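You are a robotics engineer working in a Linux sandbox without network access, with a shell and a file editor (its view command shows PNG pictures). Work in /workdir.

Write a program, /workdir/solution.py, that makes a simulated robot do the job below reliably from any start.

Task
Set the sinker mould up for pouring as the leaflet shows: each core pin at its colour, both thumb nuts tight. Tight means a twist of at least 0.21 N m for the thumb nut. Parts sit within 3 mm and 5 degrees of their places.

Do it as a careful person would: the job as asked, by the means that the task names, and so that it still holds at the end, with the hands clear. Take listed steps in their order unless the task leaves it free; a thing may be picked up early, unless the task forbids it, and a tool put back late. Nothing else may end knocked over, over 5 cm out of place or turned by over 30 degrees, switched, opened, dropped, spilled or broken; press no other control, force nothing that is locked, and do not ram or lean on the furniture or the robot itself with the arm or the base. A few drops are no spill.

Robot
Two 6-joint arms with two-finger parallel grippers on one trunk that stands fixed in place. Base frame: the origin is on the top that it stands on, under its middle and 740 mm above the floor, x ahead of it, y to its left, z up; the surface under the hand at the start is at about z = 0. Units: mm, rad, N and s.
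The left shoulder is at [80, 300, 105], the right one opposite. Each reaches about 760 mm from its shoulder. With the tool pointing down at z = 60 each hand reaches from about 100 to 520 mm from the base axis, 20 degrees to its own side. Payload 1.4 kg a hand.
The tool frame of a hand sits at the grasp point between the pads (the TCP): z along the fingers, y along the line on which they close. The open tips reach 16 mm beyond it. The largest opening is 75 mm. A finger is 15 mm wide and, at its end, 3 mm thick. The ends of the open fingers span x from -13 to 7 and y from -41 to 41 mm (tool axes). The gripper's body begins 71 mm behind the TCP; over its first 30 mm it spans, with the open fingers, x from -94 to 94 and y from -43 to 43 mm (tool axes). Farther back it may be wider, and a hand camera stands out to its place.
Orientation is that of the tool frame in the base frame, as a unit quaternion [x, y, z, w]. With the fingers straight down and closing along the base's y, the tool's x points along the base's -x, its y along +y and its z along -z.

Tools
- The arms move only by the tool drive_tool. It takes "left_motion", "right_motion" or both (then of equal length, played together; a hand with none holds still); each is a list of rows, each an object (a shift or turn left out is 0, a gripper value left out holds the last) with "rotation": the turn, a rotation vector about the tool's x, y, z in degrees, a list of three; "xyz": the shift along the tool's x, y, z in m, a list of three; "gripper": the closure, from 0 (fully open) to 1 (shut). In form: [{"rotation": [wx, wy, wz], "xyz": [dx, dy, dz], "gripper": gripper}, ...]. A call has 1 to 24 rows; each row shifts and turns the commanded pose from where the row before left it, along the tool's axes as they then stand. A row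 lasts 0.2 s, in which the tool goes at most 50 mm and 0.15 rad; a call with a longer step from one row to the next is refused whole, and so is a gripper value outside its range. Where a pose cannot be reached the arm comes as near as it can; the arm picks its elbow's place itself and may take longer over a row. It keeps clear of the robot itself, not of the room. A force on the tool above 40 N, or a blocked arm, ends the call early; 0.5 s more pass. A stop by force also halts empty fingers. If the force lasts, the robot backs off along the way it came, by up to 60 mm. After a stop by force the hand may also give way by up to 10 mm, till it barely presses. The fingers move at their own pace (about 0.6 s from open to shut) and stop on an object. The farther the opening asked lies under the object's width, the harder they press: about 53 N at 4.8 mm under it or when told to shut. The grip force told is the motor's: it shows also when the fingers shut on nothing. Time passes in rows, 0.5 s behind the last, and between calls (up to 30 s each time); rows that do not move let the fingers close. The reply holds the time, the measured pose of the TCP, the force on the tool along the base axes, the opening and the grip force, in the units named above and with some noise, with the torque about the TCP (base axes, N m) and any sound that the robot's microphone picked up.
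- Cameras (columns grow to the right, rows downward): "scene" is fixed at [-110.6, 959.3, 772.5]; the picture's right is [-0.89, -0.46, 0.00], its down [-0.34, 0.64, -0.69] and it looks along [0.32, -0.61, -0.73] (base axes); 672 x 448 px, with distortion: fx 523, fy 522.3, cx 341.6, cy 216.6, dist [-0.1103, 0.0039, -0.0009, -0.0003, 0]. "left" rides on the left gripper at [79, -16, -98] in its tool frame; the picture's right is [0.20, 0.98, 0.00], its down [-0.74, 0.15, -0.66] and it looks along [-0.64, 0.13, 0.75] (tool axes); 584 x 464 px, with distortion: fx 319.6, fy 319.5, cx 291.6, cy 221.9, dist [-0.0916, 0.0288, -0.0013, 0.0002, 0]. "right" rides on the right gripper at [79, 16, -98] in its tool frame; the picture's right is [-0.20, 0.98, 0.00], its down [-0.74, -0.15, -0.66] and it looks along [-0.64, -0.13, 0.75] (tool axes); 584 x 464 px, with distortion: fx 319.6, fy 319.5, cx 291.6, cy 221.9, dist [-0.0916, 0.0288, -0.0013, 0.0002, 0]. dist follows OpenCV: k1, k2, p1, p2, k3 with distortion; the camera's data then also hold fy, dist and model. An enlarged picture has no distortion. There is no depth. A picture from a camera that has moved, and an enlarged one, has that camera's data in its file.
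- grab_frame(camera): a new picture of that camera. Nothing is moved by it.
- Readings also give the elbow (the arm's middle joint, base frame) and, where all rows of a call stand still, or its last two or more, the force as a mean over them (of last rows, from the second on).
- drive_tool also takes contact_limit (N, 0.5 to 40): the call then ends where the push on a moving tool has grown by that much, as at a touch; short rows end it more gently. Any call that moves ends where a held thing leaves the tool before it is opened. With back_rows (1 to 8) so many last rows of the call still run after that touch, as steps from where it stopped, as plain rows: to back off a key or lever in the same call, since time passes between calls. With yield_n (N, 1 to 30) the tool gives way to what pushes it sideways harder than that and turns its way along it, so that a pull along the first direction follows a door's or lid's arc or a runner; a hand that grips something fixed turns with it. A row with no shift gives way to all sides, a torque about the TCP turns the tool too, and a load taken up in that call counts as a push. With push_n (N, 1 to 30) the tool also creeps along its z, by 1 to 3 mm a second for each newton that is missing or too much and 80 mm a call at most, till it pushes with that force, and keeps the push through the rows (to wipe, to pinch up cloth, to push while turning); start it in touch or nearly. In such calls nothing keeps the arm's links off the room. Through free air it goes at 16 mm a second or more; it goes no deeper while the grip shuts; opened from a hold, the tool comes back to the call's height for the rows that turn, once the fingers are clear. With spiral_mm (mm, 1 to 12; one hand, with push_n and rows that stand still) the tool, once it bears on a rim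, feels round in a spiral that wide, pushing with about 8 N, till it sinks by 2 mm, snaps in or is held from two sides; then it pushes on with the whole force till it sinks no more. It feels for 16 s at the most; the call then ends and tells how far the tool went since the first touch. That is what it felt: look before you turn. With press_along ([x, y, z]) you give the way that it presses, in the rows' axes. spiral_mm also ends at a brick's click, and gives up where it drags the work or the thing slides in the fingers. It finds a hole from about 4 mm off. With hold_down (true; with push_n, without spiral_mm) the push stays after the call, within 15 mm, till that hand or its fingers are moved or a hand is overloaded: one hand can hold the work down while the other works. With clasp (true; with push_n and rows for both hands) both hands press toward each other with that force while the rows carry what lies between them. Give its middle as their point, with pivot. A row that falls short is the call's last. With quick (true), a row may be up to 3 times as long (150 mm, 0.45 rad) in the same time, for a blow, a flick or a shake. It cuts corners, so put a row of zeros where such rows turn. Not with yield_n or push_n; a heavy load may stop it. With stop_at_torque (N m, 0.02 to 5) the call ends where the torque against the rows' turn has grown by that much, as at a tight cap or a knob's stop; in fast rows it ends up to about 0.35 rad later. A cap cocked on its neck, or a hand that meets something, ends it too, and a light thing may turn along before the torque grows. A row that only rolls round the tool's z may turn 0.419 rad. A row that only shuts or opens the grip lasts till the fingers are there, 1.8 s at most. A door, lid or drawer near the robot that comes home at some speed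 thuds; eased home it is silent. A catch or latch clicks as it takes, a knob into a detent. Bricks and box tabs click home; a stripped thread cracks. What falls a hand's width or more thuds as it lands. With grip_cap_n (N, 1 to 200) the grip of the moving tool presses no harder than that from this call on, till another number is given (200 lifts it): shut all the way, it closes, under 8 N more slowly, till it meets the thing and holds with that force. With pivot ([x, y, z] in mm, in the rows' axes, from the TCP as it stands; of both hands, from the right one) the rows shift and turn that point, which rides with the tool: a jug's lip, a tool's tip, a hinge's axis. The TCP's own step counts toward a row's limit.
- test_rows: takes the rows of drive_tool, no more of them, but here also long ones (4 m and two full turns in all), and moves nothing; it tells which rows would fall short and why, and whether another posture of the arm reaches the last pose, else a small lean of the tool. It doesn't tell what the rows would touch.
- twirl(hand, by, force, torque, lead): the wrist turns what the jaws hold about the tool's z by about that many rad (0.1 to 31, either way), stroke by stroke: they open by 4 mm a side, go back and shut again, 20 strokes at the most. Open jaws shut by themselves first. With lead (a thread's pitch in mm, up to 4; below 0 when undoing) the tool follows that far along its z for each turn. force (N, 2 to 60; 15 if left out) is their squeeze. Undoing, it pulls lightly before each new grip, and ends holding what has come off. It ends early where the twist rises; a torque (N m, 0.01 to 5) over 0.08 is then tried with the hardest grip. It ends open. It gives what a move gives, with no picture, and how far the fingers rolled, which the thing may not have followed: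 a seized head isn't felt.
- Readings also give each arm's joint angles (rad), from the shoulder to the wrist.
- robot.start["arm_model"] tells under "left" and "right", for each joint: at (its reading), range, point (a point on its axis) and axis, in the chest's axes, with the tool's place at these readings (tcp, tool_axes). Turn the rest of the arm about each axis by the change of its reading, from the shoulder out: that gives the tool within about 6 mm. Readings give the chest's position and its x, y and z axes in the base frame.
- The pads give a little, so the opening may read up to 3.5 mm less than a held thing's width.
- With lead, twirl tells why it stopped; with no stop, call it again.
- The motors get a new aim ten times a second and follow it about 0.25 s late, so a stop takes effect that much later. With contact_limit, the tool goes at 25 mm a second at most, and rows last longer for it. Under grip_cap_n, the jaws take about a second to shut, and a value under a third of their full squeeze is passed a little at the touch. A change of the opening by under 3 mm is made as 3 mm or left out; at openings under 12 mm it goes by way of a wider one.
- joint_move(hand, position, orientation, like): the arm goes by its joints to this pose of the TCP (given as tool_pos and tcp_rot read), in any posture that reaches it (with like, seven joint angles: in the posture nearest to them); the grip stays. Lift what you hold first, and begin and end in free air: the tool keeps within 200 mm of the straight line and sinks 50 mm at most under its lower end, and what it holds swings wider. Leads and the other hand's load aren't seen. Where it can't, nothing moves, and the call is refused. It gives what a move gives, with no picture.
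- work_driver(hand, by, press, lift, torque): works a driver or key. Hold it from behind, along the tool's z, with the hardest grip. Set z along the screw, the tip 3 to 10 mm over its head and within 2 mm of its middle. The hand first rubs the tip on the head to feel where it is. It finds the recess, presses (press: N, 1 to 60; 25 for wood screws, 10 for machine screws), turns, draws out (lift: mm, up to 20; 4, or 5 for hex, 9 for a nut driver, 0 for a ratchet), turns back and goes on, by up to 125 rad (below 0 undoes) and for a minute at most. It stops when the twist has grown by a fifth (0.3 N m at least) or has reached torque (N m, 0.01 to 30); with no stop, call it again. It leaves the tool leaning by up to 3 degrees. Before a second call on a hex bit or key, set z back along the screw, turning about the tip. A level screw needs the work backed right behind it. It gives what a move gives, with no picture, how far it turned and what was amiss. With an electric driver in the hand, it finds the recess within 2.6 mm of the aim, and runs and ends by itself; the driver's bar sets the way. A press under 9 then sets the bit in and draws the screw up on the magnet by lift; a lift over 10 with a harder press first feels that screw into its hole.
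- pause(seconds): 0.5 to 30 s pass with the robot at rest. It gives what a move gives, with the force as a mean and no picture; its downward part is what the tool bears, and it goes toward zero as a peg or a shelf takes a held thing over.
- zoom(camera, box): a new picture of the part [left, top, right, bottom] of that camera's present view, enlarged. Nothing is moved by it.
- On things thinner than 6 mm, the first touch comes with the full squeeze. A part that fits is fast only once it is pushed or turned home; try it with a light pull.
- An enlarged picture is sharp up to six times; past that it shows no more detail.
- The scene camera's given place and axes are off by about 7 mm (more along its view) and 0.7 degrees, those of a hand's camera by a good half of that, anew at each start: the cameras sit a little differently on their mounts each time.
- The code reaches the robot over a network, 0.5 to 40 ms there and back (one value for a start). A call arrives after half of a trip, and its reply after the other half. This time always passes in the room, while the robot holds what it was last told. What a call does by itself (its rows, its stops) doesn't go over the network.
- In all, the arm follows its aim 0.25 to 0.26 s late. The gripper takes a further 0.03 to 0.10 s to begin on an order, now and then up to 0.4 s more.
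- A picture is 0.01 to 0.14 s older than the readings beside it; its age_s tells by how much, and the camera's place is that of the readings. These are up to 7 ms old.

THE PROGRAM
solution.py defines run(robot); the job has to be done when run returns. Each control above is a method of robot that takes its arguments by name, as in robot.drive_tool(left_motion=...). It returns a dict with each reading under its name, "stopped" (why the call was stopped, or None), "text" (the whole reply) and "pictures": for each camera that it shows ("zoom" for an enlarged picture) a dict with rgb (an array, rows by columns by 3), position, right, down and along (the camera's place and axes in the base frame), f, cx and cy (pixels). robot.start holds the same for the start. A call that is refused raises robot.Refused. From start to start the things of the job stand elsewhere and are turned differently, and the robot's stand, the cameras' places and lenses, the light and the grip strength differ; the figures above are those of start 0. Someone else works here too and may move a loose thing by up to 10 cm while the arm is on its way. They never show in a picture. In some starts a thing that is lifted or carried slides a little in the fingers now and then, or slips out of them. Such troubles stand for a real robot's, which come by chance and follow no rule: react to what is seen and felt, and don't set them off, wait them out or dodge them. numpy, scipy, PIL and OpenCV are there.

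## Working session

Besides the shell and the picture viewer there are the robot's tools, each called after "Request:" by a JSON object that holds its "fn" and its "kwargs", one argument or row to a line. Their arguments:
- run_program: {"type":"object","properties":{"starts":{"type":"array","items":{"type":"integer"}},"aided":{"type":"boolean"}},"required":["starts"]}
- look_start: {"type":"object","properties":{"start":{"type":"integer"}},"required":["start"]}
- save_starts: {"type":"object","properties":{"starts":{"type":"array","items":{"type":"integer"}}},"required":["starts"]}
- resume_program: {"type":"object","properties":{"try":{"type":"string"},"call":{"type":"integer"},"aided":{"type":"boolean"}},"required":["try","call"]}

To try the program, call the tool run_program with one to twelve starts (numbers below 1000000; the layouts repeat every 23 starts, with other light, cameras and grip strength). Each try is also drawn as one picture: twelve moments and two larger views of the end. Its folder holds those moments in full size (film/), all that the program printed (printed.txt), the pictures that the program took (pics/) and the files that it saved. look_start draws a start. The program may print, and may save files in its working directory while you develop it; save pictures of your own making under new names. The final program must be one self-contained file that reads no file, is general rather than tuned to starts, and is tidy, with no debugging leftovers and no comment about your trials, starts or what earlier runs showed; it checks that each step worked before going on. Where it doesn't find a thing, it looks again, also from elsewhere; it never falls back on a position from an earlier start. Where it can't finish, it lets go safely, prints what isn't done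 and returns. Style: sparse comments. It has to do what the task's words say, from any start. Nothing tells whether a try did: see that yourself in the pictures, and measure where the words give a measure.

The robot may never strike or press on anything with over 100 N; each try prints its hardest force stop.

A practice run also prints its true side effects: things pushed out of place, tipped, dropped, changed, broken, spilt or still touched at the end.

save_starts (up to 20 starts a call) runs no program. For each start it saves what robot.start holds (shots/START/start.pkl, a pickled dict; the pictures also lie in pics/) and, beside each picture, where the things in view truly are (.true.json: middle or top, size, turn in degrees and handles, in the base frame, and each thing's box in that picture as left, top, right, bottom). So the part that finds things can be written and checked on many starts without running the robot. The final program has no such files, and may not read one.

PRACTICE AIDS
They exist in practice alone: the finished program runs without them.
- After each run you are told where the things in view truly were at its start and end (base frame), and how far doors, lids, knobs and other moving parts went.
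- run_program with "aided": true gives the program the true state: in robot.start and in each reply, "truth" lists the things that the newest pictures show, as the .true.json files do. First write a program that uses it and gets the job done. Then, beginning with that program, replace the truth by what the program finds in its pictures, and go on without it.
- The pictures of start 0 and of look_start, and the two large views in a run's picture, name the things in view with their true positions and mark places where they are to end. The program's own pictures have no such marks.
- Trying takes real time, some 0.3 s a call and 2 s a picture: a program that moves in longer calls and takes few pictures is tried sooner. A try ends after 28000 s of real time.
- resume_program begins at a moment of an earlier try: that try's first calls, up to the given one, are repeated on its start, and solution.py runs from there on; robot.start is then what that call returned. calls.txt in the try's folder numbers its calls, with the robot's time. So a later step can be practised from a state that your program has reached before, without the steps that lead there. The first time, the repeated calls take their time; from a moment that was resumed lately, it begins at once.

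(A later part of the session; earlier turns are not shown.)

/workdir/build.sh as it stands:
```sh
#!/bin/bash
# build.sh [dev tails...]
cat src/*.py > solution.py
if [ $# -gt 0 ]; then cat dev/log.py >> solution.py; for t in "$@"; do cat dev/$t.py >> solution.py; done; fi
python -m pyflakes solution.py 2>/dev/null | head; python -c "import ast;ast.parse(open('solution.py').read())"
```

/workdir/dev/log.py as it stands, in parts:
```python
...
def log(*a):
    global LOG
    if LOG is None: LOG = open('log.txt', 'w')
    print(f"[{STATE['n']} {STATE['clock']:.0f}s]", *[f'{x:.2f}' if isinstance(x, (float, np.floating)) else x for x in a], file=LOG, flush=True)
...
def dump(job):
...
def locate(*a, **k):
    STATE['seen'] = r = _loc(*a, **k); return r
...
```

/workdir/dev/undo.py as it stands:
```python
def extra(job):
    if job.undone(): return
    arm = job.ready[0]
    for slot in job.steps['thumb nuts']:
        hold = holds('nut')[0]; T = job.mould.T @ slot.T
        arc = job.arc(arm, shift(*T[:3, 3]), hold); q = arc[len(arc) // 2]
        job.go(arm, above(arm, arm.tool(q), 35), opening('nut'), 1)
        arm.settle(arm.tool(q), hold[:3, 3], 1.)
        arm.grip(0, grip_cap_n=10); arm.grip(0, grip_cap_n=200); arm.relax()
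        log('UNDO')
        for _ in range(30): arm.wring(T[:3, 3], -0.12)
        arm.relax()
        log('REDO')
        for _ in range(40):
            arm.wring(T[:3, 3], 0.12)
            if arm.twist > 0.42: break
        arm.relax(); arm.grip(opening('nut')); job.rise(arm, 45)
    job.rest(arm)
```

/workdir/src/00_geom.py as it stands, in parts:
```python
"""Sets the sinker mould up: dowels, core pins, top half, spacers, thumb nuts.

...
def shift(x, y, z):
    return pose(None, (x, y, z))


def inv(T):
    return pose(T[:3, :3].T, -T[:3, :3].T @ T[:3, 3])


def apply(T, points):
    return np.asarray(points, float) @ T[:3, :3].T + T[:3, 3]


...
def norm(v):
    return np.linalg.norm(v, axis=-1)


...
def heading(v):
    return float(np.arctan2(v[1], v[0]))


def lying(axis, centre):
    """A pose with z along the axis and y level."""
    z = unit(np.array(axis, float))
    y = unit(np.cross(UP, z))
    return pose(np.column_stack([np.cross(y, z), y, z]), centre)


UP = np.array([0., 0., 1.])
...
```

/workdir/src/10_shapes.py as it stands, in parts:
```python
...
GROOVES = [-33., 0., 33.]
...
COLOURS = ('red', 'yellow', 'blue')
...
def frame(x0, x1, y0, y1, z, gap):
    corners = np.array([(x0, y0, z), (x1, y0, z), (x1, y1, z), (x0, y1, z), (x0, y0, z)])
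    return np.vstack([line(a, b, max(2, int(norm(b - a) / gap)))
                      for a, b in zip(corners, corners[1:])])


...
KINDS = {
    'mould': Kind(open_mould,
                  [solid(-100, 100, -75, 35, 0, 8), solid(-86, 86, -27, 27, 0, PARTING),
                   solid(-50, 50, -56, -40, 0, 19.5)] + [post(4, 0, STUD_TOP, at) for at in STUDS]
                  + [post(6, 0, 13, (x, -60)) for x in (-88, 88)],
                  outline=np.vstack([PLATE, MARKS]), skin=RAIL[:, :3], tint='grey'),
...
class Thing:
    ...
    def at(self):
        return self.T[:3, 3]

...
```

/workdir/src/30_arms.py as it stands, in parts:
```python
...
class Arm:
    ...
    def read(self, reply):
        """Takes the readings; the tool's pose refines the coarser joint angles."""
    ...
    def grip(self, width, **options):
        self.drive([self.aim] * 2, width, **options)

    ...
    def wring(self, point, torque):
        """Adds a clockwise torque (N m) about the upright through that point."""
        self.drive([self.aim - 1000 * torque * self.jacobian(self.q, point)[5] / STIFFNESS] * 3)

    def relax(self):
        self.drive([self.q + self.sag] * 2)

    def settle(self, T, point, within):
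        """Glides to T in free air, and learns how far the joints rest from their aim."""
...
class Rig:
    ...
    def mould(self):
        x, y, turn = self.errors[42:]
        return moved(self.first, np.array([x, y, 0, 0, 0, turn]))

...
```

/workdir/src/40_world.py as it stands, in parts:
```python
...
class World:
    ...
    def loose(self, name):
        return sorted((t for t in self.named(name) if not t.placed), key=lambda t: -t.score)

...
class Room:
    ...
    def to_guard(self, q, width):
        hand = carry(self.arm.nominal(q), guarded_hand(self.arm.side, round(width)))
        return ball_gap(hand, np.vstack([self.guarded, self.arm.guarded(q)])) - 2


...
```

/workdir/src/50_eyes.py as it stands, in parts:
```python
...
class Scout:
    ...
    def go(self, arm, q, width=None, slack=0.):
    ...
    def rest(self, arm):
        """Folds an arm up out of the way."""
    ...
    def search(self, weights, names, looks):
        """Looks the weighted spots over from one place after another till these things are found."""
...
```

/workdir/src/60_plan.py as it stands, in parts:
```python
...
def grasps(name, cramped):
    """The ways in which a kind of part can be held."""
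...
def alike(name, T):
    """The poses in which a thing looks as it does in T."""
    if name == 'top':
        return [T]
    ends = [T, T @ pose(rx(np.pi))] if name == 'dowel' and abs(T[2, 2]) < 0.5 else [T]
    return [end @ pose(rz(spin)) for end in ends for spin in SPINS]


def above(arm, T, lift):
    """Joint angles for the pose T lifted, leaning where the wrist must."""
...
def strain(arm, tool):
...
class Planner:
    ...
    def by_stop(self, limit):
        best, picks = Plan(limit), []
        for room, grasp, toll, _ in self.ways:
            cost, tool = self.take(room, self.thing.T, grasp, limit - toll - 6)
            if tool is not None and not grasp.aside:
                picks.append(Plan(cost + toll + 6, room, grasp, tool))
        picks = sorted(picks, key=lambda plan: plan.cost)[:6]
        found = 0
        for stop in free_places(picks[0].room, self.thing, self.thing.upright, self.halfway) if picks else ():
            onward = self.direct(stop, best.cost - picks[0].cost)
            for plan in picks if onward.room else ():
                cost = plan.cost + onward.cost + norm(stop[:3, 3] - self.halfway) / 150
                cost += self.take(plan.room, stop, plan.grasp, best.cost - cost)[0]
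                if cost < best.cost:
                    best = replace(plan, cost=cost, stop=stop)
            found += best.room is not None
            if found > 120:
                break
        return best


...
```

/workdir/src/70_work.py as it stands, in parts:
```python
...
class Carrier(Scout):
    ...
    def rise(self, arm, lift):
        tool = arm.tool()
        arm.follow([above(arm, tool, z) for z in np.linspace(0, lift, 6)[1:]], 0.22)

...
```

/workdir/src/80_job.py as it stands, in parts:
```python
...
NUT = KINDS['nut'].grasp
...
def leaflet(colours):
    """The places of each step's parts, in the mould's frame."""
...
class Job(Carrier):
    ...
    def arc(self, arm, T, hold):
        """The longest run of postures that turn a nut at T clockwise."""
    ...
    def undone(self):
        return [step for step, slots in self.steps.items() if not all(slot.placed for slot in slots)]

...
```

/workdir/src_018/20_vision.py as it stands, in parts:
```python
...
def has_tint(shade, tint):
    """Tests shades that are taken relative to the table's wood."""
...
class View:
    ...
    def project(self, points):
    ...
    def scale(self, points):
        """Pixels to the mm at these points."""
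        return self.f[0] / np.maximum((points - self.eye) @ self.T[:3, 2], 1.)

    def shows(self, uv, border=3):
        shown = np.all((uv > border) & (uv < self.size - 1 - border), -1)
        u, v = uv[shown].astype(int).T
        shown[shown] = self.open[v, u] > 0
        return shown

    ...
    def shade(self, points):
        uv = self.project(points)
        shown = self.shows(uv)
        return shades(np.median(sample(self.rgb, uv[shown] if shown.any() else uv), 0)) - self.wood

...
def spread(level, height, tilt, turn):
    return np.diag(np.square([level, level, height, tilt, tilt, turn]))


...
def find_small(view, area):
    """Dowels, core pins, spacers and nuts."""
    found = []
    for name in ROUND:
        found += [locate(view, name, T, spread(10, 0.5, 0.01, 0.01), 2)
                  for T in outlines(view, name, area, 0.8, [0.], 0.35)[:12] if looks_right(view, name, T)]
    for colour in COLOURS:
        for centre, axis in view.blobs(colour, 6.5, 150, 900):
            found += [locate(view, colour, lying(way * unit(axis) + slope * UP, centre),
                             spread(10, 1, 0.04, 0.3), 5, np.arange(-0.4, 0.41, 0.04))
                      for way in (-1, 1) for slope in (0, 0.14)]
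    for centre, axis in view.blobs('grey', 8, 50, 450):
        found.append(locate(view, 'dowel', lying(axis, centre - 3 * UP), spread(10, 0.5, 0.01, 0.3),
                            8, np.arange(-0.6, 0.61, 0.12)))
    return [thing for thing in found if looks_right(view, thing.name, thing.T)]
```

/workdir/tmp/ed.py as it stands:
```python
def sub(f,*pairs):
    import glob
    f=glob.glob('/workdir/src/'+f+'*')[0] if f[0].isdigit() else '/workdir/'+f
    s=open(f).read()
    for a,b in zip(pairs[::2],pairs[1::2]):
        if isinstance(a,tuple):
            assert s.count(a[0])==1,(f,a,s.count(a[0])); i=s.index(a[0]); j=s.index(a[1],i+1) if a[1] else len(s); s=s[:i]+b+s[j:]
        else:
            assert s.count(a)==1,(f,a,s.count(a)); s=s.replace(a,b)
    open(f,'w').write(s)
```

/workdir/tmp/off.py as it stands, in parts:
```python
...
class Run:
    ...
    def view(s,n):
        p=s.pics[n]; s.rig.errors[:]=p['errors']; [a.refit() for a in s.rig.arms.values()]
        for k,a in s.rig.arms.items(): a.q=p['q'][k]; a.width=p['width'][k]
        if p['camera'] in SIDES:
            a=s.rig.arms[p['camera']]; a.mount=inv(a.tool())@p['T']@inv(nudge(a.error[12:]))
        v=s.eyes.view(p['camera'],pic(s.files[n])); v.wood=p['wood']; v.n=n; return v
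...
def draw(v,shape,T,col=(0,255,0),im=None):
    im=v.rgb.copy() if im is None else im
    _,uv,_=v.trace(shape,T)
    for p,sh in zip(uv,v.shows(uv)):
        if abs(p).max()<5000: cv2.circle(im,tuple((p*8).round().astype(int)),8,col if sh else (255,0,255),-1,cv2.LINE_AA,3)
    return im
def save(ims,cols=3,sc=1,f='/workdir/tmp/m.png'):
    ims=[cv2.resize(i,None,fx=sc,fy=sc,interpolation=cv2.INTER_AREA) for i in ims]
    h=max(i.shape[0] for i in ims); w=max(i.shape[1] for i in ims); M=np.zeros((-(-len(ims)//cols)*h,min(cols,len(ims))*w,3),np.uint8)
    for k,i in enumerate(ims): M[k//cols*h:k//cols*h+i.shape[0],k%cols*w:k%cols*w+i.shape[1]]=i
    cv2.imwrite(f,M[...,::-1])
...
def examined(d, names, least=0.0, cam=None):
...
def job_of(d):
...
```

```bash
cd /workdir && cat > tmp/t.py <<'E'
from off import *
st=6
j=job_of(f'runs/018_start{st}'); marks=eval(re.search(r'marks (.*)',open(f'runs/018_start{st}/log.txt').read())[1]); j.steps=leaflet(marks)
for t in j.world.things: print(t.name,t.at,t.T[:3,2],t.placed,round(t.score,2), round(np.degrees(heading(t.T[:,0]))))
slot=[s for s in j.steps['core pins'] if s.name=='blue'][0]; goal=j.mould.T@slot.T; print(goal[:3,3],goal[:3,2])
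th=j.world.loose('blue')[0]
for arm in j.arms:
  room=j.room(arm,[th],1)
  for g in grasps('blue',True):
    if g.aside or g.play<18: continue
    out=[]
    for T in alike('blue',goal):
        tool=T@inv(g.hold); s=strain(arm,tool)
        if s<np.inf: out.append((round(s,1),[(round(room.at(above(arm,tool,l),21)),round(room.to_guard(above(arm,tool,l),21))) for l in (0,10,45)]))
    if out: print(arm.name,g.along,round(np.degrees(g.tilt)),str(sorted(out)[:3]).replace('np.float64',''))
E
python tmp/t.py
```

```text
stand [0. 0. 0.] [0. 0. 1.] False 0.0 0
foot [ 65.53 299.38  -4.48] [-0.01  0.    1.  ] False 0.0 0
foot [  60. -300.    0.] [0. 0. 1.] False 0.0 0
mould [232.04 411.32   0.  ] [0. 0. 1.] True 0.0 -90
top [337.06 389.82   8.  ] [0. 0. 1.] False 0.82 -79
peg board [256.67 116.67   0.  ] [0. 0. 1.] False 0.86 0
pin board [260.41 589.81   0.  ] [0. 0. 1.] False 0.78 -5
dowel [244.71 357.24  27.  ] [0. 0. 1.] True 0.85 -90
dowel [245.02 465.32  27.  ] [0. 0. 1.] True 0.87 -90
yellow [187.04 411.47  26.  ] [ 1. -0.  0.] True 0.84 0
red [187.06 444.38  26.  ] [ 1. -0.  0.] True 0.84 0
spacer [305.18 182.61   5.  ] [-0.  0.  1.] False 0.92 0
nut [329.92 241.39   7.5 ] [ 0.01 -0.01  1.  ] False 0.84 0
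nut [182.55 242.85   7.5 ] [-0.01 -0.01  1.  ] False 0.84 -1
spacer [ 98.6  414.31   5.  ] [0. 0. 1.] False 0.84 0
dowel [447.47 619.24   5.01] [ 0.04  1.   -0.  ] False 0.49 -95
dowel [171.32 507.91   5.08] [ 1.   -0.01 -0.01] False 0.57 178
dowel [ -9.7  635.27   5.01] [-0.77  0.63  0.  ] False 0.47 141
blue [133.55 377.87   6.59] [-0.88  0.48  0.01] False 0.72 151
[186.93 378.48  26.  ] [ 1. -0.  0.]
left 0.0 90 [((0.1), [(-2, -2), (2, 2), (17, 17)]), ((0.9), [(-25, -25), (-19, -19), (-1, -1)]), ((1.0), [(-1, 22), (9, 24), (34, 36)])]
left 0.0 80 [((0.6), [(2, 10), (9, 13), (25, 25)]), ((1.1), [(-7, -7), (-3, -3), (10, 10)]), ((1.2), [(-1, 32), (9, 33), (30, 42)])]
left 0.0 100 [((0.6), [(-11, -11), (-8, -8), (9, 9)]), ((1.3), [(-34, -34), (-32, -32), (-13, -13)]), ((1.3), [(-2, 12), (8, 15), (28, 28)])]
left 0.0 70 [((1.4), [(1, 21), (8, 24), (21, 31)]), ((1.8), [(-8, 7), (-3, 10), (15, 19)]), ((1.9), [(-2, 40), (8, 41), (26, 46)])]
left 0.0 110 [((1.8), [(-21, -21), (-16, -16), (1, 1)]), ((2.0), [(-3, 1), (4, 4), (18, 18)]), ((2.8), [(-40, -40), (-36, -36), (-20, -20)])]
left 0.0 60 [((2.5), [(-6, 32), (4, 33), (17, 36)]), ((2.8), [(-5, 21), (-2, 22), (13, 27)]), ((2.9), [(-3, 46), (6, 46), (22, 49)])]
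left 0.0 120 [((3.1), [(-7, -7), (-6, -6), (7, 7)]), ((3.6), [(-20, -20), (-21, -21), (-6, -6)]), ((4.3), [(-6, 5), (4, 10), (18, 18)])]
left 0.0 -90 [((4.1), [(-4, 23), (6, 23), (27, 27)])]
left 0.0 -100 [((3.1), [(-9, -9), (-6, -6), (5, 5)]), ((3.1), [(-4, 11), (6, 11), (16, 16)])]
left 0.0 -110 [((2.9), [(-17, -17), (-17, -17), (-6, -6)]), ((3.5), [(-32, -32), (-33, -33), (-19, -19)]), ((3.5), [(-8, -8), (0, 0), (4, 4)])]
left 0.0 -120 [((4.1), [(-29, -29), (-21, -21), (-18, -18)]), ((4.5), [(-32, -32), (-28, -28), (-30, -30)]), ((4.5), [(-26, -26), (-17, -17), (-8, -8)])]
left -10 90 [((0.1), [(-5, -5), (-2, -2), (14, 14)]), ((0.9), [(-31, -31), (-24, -24), (-6, -6)]), ((1.0), [(-1, 20), (9, 22), (34, 34)])]
left 10 90 [((0.1), [(0, 3), (7, 7), (21, 21)]), ((0.9), [(-17, -17), (-12, -12), (5, 5)]), ((1.0), [(-1, 25), (5, 27), (29, 38)])]
left -10 80 [((0.6), [(2, 4), (8, 8), (20, 20)]), ((1.1), [(-14, -14), (-10, -10), (5, 5)]), ((1.2), [(-1, 28), (9, 30), (35, 39)])]
left 10 80 [((0.6), [(1, 16), (7, 19), (23, 30)]), ((1.1), [(-7, 0), (0, 3), (16, 16)]), ((1.2), [(-1, 36), (5, 37), (27, 45)])]
left -10 100 [((0.6), [(-12, -12), (-8, -8), (8, 8)]), ((1.3), [(-1, 12), (9, 14), (27, 27)]), ((1.6), [(-35, -35), (-33, -33), (-15, -15)])]
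left 10 100 [((0.6), [(-9, -9), (-6, -6), (11, 11)]), ((1.2), [(-30, -30), (-28, -28), (-8, -8)]), ((1.3), [(-1, 13), (5, 16), (29, 29)])]
left -10 70 [((1.4), [(1, 15), (5, 18), (22, 26)]), ((1.8), [(-6, 0), (-6, 3), (13, 13)]), ((1.9), [(-2, 36), (8, 36), (28, 43)])]
left 10 70 [((1.4), [(-1, 28), (7, 30), (20, 37)]), ((1.8), [(-5, 15), (0, 17), (16, 25)]), ((1.9), [(-3, 44), (4, 45), (24, 49)])]
left -10 110 [((2.0), [(-1, 2), (6, 6), (19, 19)]), ((2.1), [(-19, -19), (-14, -14), (3, 3)]), ((3.1), [(-35, -35), (-32, -32), (-20, -20)])]
left 10 110 [((1.6), [(-21, -21), (-16, -16), (1, 1)]), ((2.0), [(0, 1), (5, 5), (18, 18)]), ((2.6), [(-42, -42), (-38, -38), (-18, -18)])]
left -10 60 [((2.5), [(-1, 25), (4, 26), (17, 31)]), ((2.8), [(-5, 14), (-5, 15), (12, 21)]), ((2.9), [(-2, 42), (8, 42), (22, 45)])]
left 10 60 [((2.5), [(-3, 38), (0, 39), (17, 42)]), ((2.8), [(-5, 28), (-3, 29), (15, 33)]), ((2.9), [(-5, 51), (3, 51), (20, 51)])]
left -10 120 [((3.3), [(-3, -3), (-3, -3), (10, 10)]), ((3.8), [(-16, -16), (-16, -16), (-3, -3)]), ((4.3), [(-3, 6), (5, 13), (21, 21)])]
left 10 120 [((3.0), [(-8, -8), (-8, -8), (5, 5)]), ((3.4), [(-23, -23), (-23, -23), (-8, -8)]), ((4.3), [(-1, 5), (3, 9), (17, 17)])]
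left -10 -90 [((3.6), [(-4, 18), (6, 19), (24, 24)])]
left -10 -100 [((2.5), [(-11, -11), (-9, -9), (2, 2)]), ((3.0), [(-3, 6), (6, 8), (13, 13)])]
left 10 -100 [((3.6), [(-2, 14), (1, 15), (20, 20)])]
left -10 -110 [((2.9), [(-18, -18), (-18, -18), (-8, -8)]), ((3.4), [(-33, -33), (-34, -34), (-21, -21)]), ((3.5), [(-11, -11), (-2, -2), (1, 1)])]
left 10 -110 [((3.0), [(-15, -15), (-15, -15), (-4, -4)]), ((3.5), [(-3, -3), (1, 1), (7, 7)]), ((4.6), [(-29, -29), (-30, -30), (-17, -17)])]
left -10 -120 [((4.0), [(-33, -33), (-23, -23), (-19, -19)]), ((4.5), [(-36, -36), (-27, -27), (-30, -30)]), ((4.5), [(-30, -30), (-20, -20), (-10, -10)])]
left 10 -120 [((4.1), [(-24, -24), (-20, -20), (-17, -17)]), ((4.5), [(-26, -26), (-27, -27), (-29, -29)]), ((4.5), [(-21, -21), (-13, -13), (-6, -6)])]
```

```bash
cd /workdir; cat > tmp/t.py <<'E'
from off import *
ims=[];rows=[]
for d in sorted(glob.glob('runs/018_*')):
    done=[]
    for r,n,name,g,T,s in examined(d,['dowel'],0.45):
        if abs(T[2,2])>.5: continue
        true=any(d.endswith(k) and norm(T[:2,3]-p)<25 for k,p in (('start2',(278,477)),('start19',(430,335))))
        if sum(norm(T[:3,3]-p)<20 for p in done)>(3 if true else 0): continue
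        done.append(T[:3,3]); v=r.view(n); c=v.project(T[:3,3]); sc=v.scale(T[:3,3])
        im=cv2.resize(cv2.getRectSubPix(draw(v,KINDS['dowel'].shape,T),(int(70*sc),)*2,tuple(c)),(170,170))
        cv2.putText(im,f"{d[14:]}:{n} {s} {'T' if true else ''}",(2,12),0,.45,(255,255,0),1); ims.append(im); rows.append((d,n,T,s,true))
pickle.dump(rows,open('tmp/ly.pkl','wb')); print(len(ims)); save(ims[:40],8)
E
python tmp/t.py
```

```text
24
```

View /workdir/tmp/m.png

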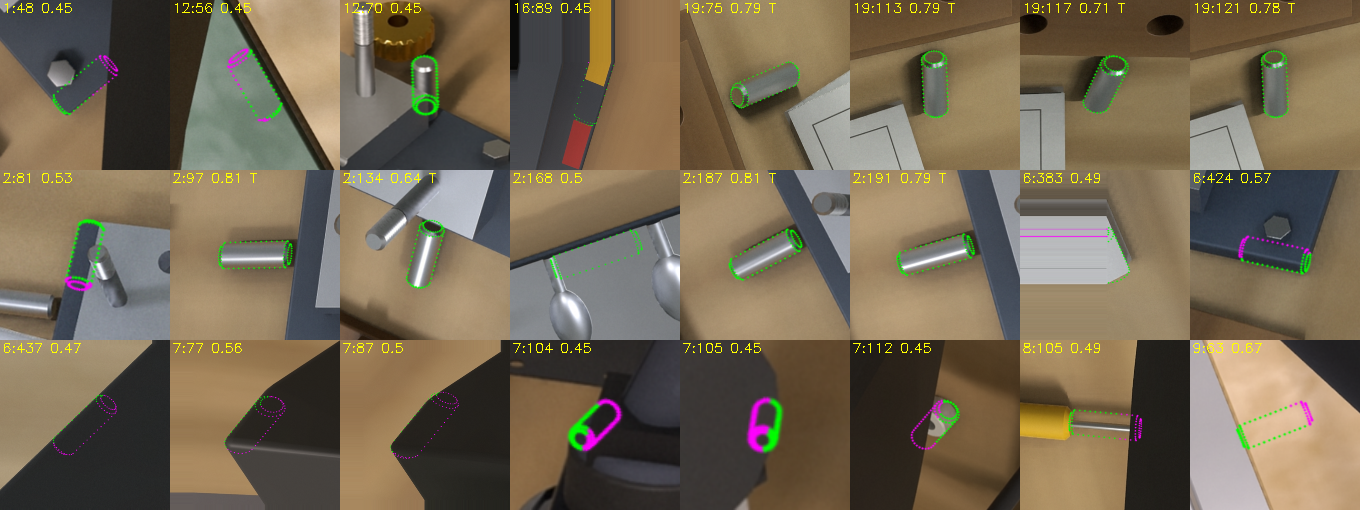

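```bash
cd /workdir && cat > tmp/e.py <<'E'
from ed import sub
sub('20',('''        found.append(locate(view, 'dowel', lying''','''    return [thing for thing in found'''),'''        seen = locate(view, 'dowel', lying(axis, centre - 3 * UP), spread(10, 0.5, 0.01, 0.3),
                      8, np.arange(-0.6, 0.61, 0.12))
        if seen.score > 0.52 and view.shows(view.project(seen.span)).mean() > 0.8:
            found.append(seen)
''')
sub('60','''        picks = sorted(picks, key=lambda plan: plan.cost)[:6]
        found = 0
''','''        picks = sorted(picks, key=lambda plan: plan.cost)[:6]
        tried = 0
''','''            found += best.room is not None
            if found > 120:''','''            tried += best.cost < np.inf
            if tried > 150:''')
open('/workdir/dev/undo.py','w').write('''def extra(job):
    if job.undone(): return
    arm = job.ready[0]
    for slot in job.steps['thumb nuts']:
        T = job.mould.T @ slot.T
        try: arc = job.arc(arm, shift(*T[:3, 3]), NUT.hold)
        except Trouble: continue
        q = arc[len(arc) // 2]
        job.go(arm, above(arm, arm.tool(q), 35), NUT.opening, 1)
        arm.settle(arm.tool(q), NUT.pinch, 1.)
        arm.grip(0, grip_cap_n=10); arm.grip(0, grip_cap_n=200); arm.relax()
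        log('UNDO')
        for _ in range(25): arm.wring(T[:3, 3], -0.12)
        arm.relax()
        log('REDO')
        for _ in range(70):
            arm.wring(T[:3, 3], 0.2)
            if arm.twist > 0.8: break
        arm.relax(); arm.grip(NUT.opening); job.rise(arm, 45)
    job.rest(arm)
''')
E
python tmp/e.py && ./build.sh undo; cat > tmp/t.py <<'E'
from off import *
for d in sorted(glob.glob('runs/01[678]_*')):
    r=Run(d); txt=open(d+'/log.txt').read(); m=re.search(r'\[(\d+) \S+ marks (.*)',txt)
    ns=[int(m[1])] if m else sorted(r.pics)[-3:]
    for n in ns:
        v=r.view(n); M=r.rig.mould
        spots=[apply(M,frame(x-6,x+6,-71,-68,8.4,2)[:,:3]) for x in GROOVES]
        print(d[5:],m and m[2],[(v.shade(p)[:2].round(2).tolist(),''.join(c[0] for c in COLOURS if has_tint(v.shade(p),c))) for p in spots])
E
python tmp/t.py
```

```text
016_start17 None [([0.03999999910593033, -0.019999999552965164], ''), ([0.009999999776482582, -0.05999999865889549], ''), ([0.009999999776482582, -0.05999999865889549], '')]
016_start17 None [([-0.20000000298023224, 0.4399999976158142], ''), ([-0.20000000298023224, 0.4399999976158142], ''), ([-0.20000000298023224, 0.4399999976158142], '')]
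016_start17 None [([0.23000000417232513, 0.23000000417232513], ''), ([-0.029999999329447746, -0.10999999940395355], ''), ([-0.36000001430511475, 0.8999999761581421], '')]
016_start5 None [([0.0, -0.0], ''), ([0.0, -0.0], ''), ([0.0, -0.0], '')]
016_start5 None [([-0.1899999976158142, 0.4300000071525574], ''), ([-0.1899999976158142, 0.4300000071525574], ''), ([-0.18000000715255737, 0.4300000071525574], '')]
016_start5 None [([0.25, 0.20000000298023224], ''), ([-0.029999999329447746, -0.18000000715255737], ''), ([-0.3700000047683716, 0.8999999761581421], '')]
016_start8 None [([-0.009999999776482582, 0.019999999552965164], ''), ([-0.23999999463558197, 0.3499999940395355], ''), ([-0.6700000166893005, 1.2799999713897705], 'b')]
016_start8 None [([-0.2199999988079071, 0.4000000059604645], ''), ([-0.2199999988079071, 0.4000000059604645], ''), ([-0.2199999988079071, 0.4000000059604645], '')]
016_start8 None [([0.8600000143051147, -0.11999999731779099], 'r'), ([0.009999999776482582, -0.8999999761581421], 'y'), ([-0.6399999856948853, 1.25], 'b')]
017_start17 ['red', 'yellow', 'blue'] [([0.8700000047683716, -0.18000000715255737], 'r'), ([0.029999999329447746, -0.9100000262260437], 'y'), ([-0.6700000166893005, 1.2400000095367432], 'b')]
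017_start5 ['red', 'yellow', 'blue'] [([0.8899999856948853, -0.1599999964237213], 'r'), ([0.019999999552965164, -0.9399999976158142], 'y'), ([-0.6499999761581421, 1.2200000286102295], 'b')]
018_start1 ['red', 'yellow', 'blue'] [([0.550000011920929, 0.03999999910593033], 'r'), ([0.009999999776482582, -0.5199999809265137], 'y'), ([-0.47999998927116394, 1.0700000524520874], 'b')]
018_start10 ['red', 'yellow', 'blue'] [([0.8299999833106995, -0.15000000596046448], 'r'), ([0.019999999552965164, -0.8500000238418579], 'y'), ([-0.5899999737739563, 1.2200000286102295], 'b')]
018_start12 ['red', 'yellow', 'blue'] [([0.7200000286102295, -0.09000000357627869], 'r'), ([0.019999999552965164, -0.7599999904632568], 'y'), ([-0.5799999833106995, 1.1699999570846558], 'b')]
018_start14 ['red', 'yellow', 'blue'] [([0.8399999737739563, -0.11999999731779099], 'r'), ([0.019999999552965164, -0.8299999833106995], 'y'), ([-0.6100000143051147, 1.2100000381469727], 'b')]
018_start16 ['red', 'yellow', 'blue'] [([0.8399999737739563, -0.14000000059604645], 'r'), ([0.019999999552965164, -0.9100000262260437], 'y'), ([-0.6399999856948853, 1.2300000190734863], 'b')]
018_start19 ['red', 'yellow', 'blue'] [([0.7200000286102295, -0.03999999910593033], 'r'), ([0.019999999552965164, -0.699999988079071], 'y'), ([-0.5699999928474426, 1.159999966621399], 'b')]
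018_start2 ['red', 'yellow', 'blue'] [([0.7699999809265137, -0.10000000149011612], 'r'), ([0.009999999776482582, -0.7599999904632568], 'y'), ([-0.5799999833106995, 1.1699999570846558], 'b')]
018_start3 None [([0.7400000095367432, -0.20999999344348907], 'r'), ([0.019999999552965164, -0.8899999856948853], 'y'), ([-0.6600000262260437, 1.2699999809265137], 'b')]
018_start3 None [([0.7400000095367432, -0.20000000298023224], 'r'), ([0.019999999552965164, -0.8700000047683716], 'y'), ([-0.6399999856948853, 1.2400000095367432], 'b')]
018_start3 None [([0.7699999809265137, -0.25999999046325684], 'r'), ([0.019999999552965164, -0.8899999856948853], 'y'), ([-0.6399999856948853, 1.2599999904632568], 'b')]
018_start6 ['red', 'yellow', 'blue'] [([0.8600000143051147, -0.17000000178813934], 'r'), ([0.019999999552965164, -0.8700000047683716], 'y'), ([-0.6299999952316284, 1.2000000476837158], 'b')]
018_start7 ['red', 'yellow', 'blue'] [([0.7300000190734863, -0.10000000149011612], 'r'), ([0.019999999552965164, -0.8500000238418579], 'y'), ([-0.6200000047683716, 1.2200000286102295], 'b')]
018_start8 ['red', 'yellow', 'blue'] [([0.5199999809265137, 0.019999999552965164], 'r'), ([-0.009999999776482582, -0.47999998927116394], 'y'), ([-0.4699999988079071, 0.9399999976158142], 'b')]
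018_start9 ['red', 'yellow', 'blue'] [([0.7900000214576721, -0.09000000357627869], 'r'), ([0.019999999552965164, -0.8199999928474426], 'y'), ([-0.5899999737739563, 1.2100000381469727], 'b')]
```

```bash
cd /workdir && grep -c "end_grasp" solution.py && grep -n "seen.score > 0.52" solution.py && tail -5 solution.py
```

```text
2
762:        if seen.score > 0.52 and view.shows(view.project(seen.span)).mean() > 0.8:
        for _ in range(70):
            arm.wring(T[:3, 3], 0.2)
            if arm.twist > 0.8: break
        arm.relax(); arm.grip(NUT.opening); job.rise(arm, 45)
    job.rest(arm)
```

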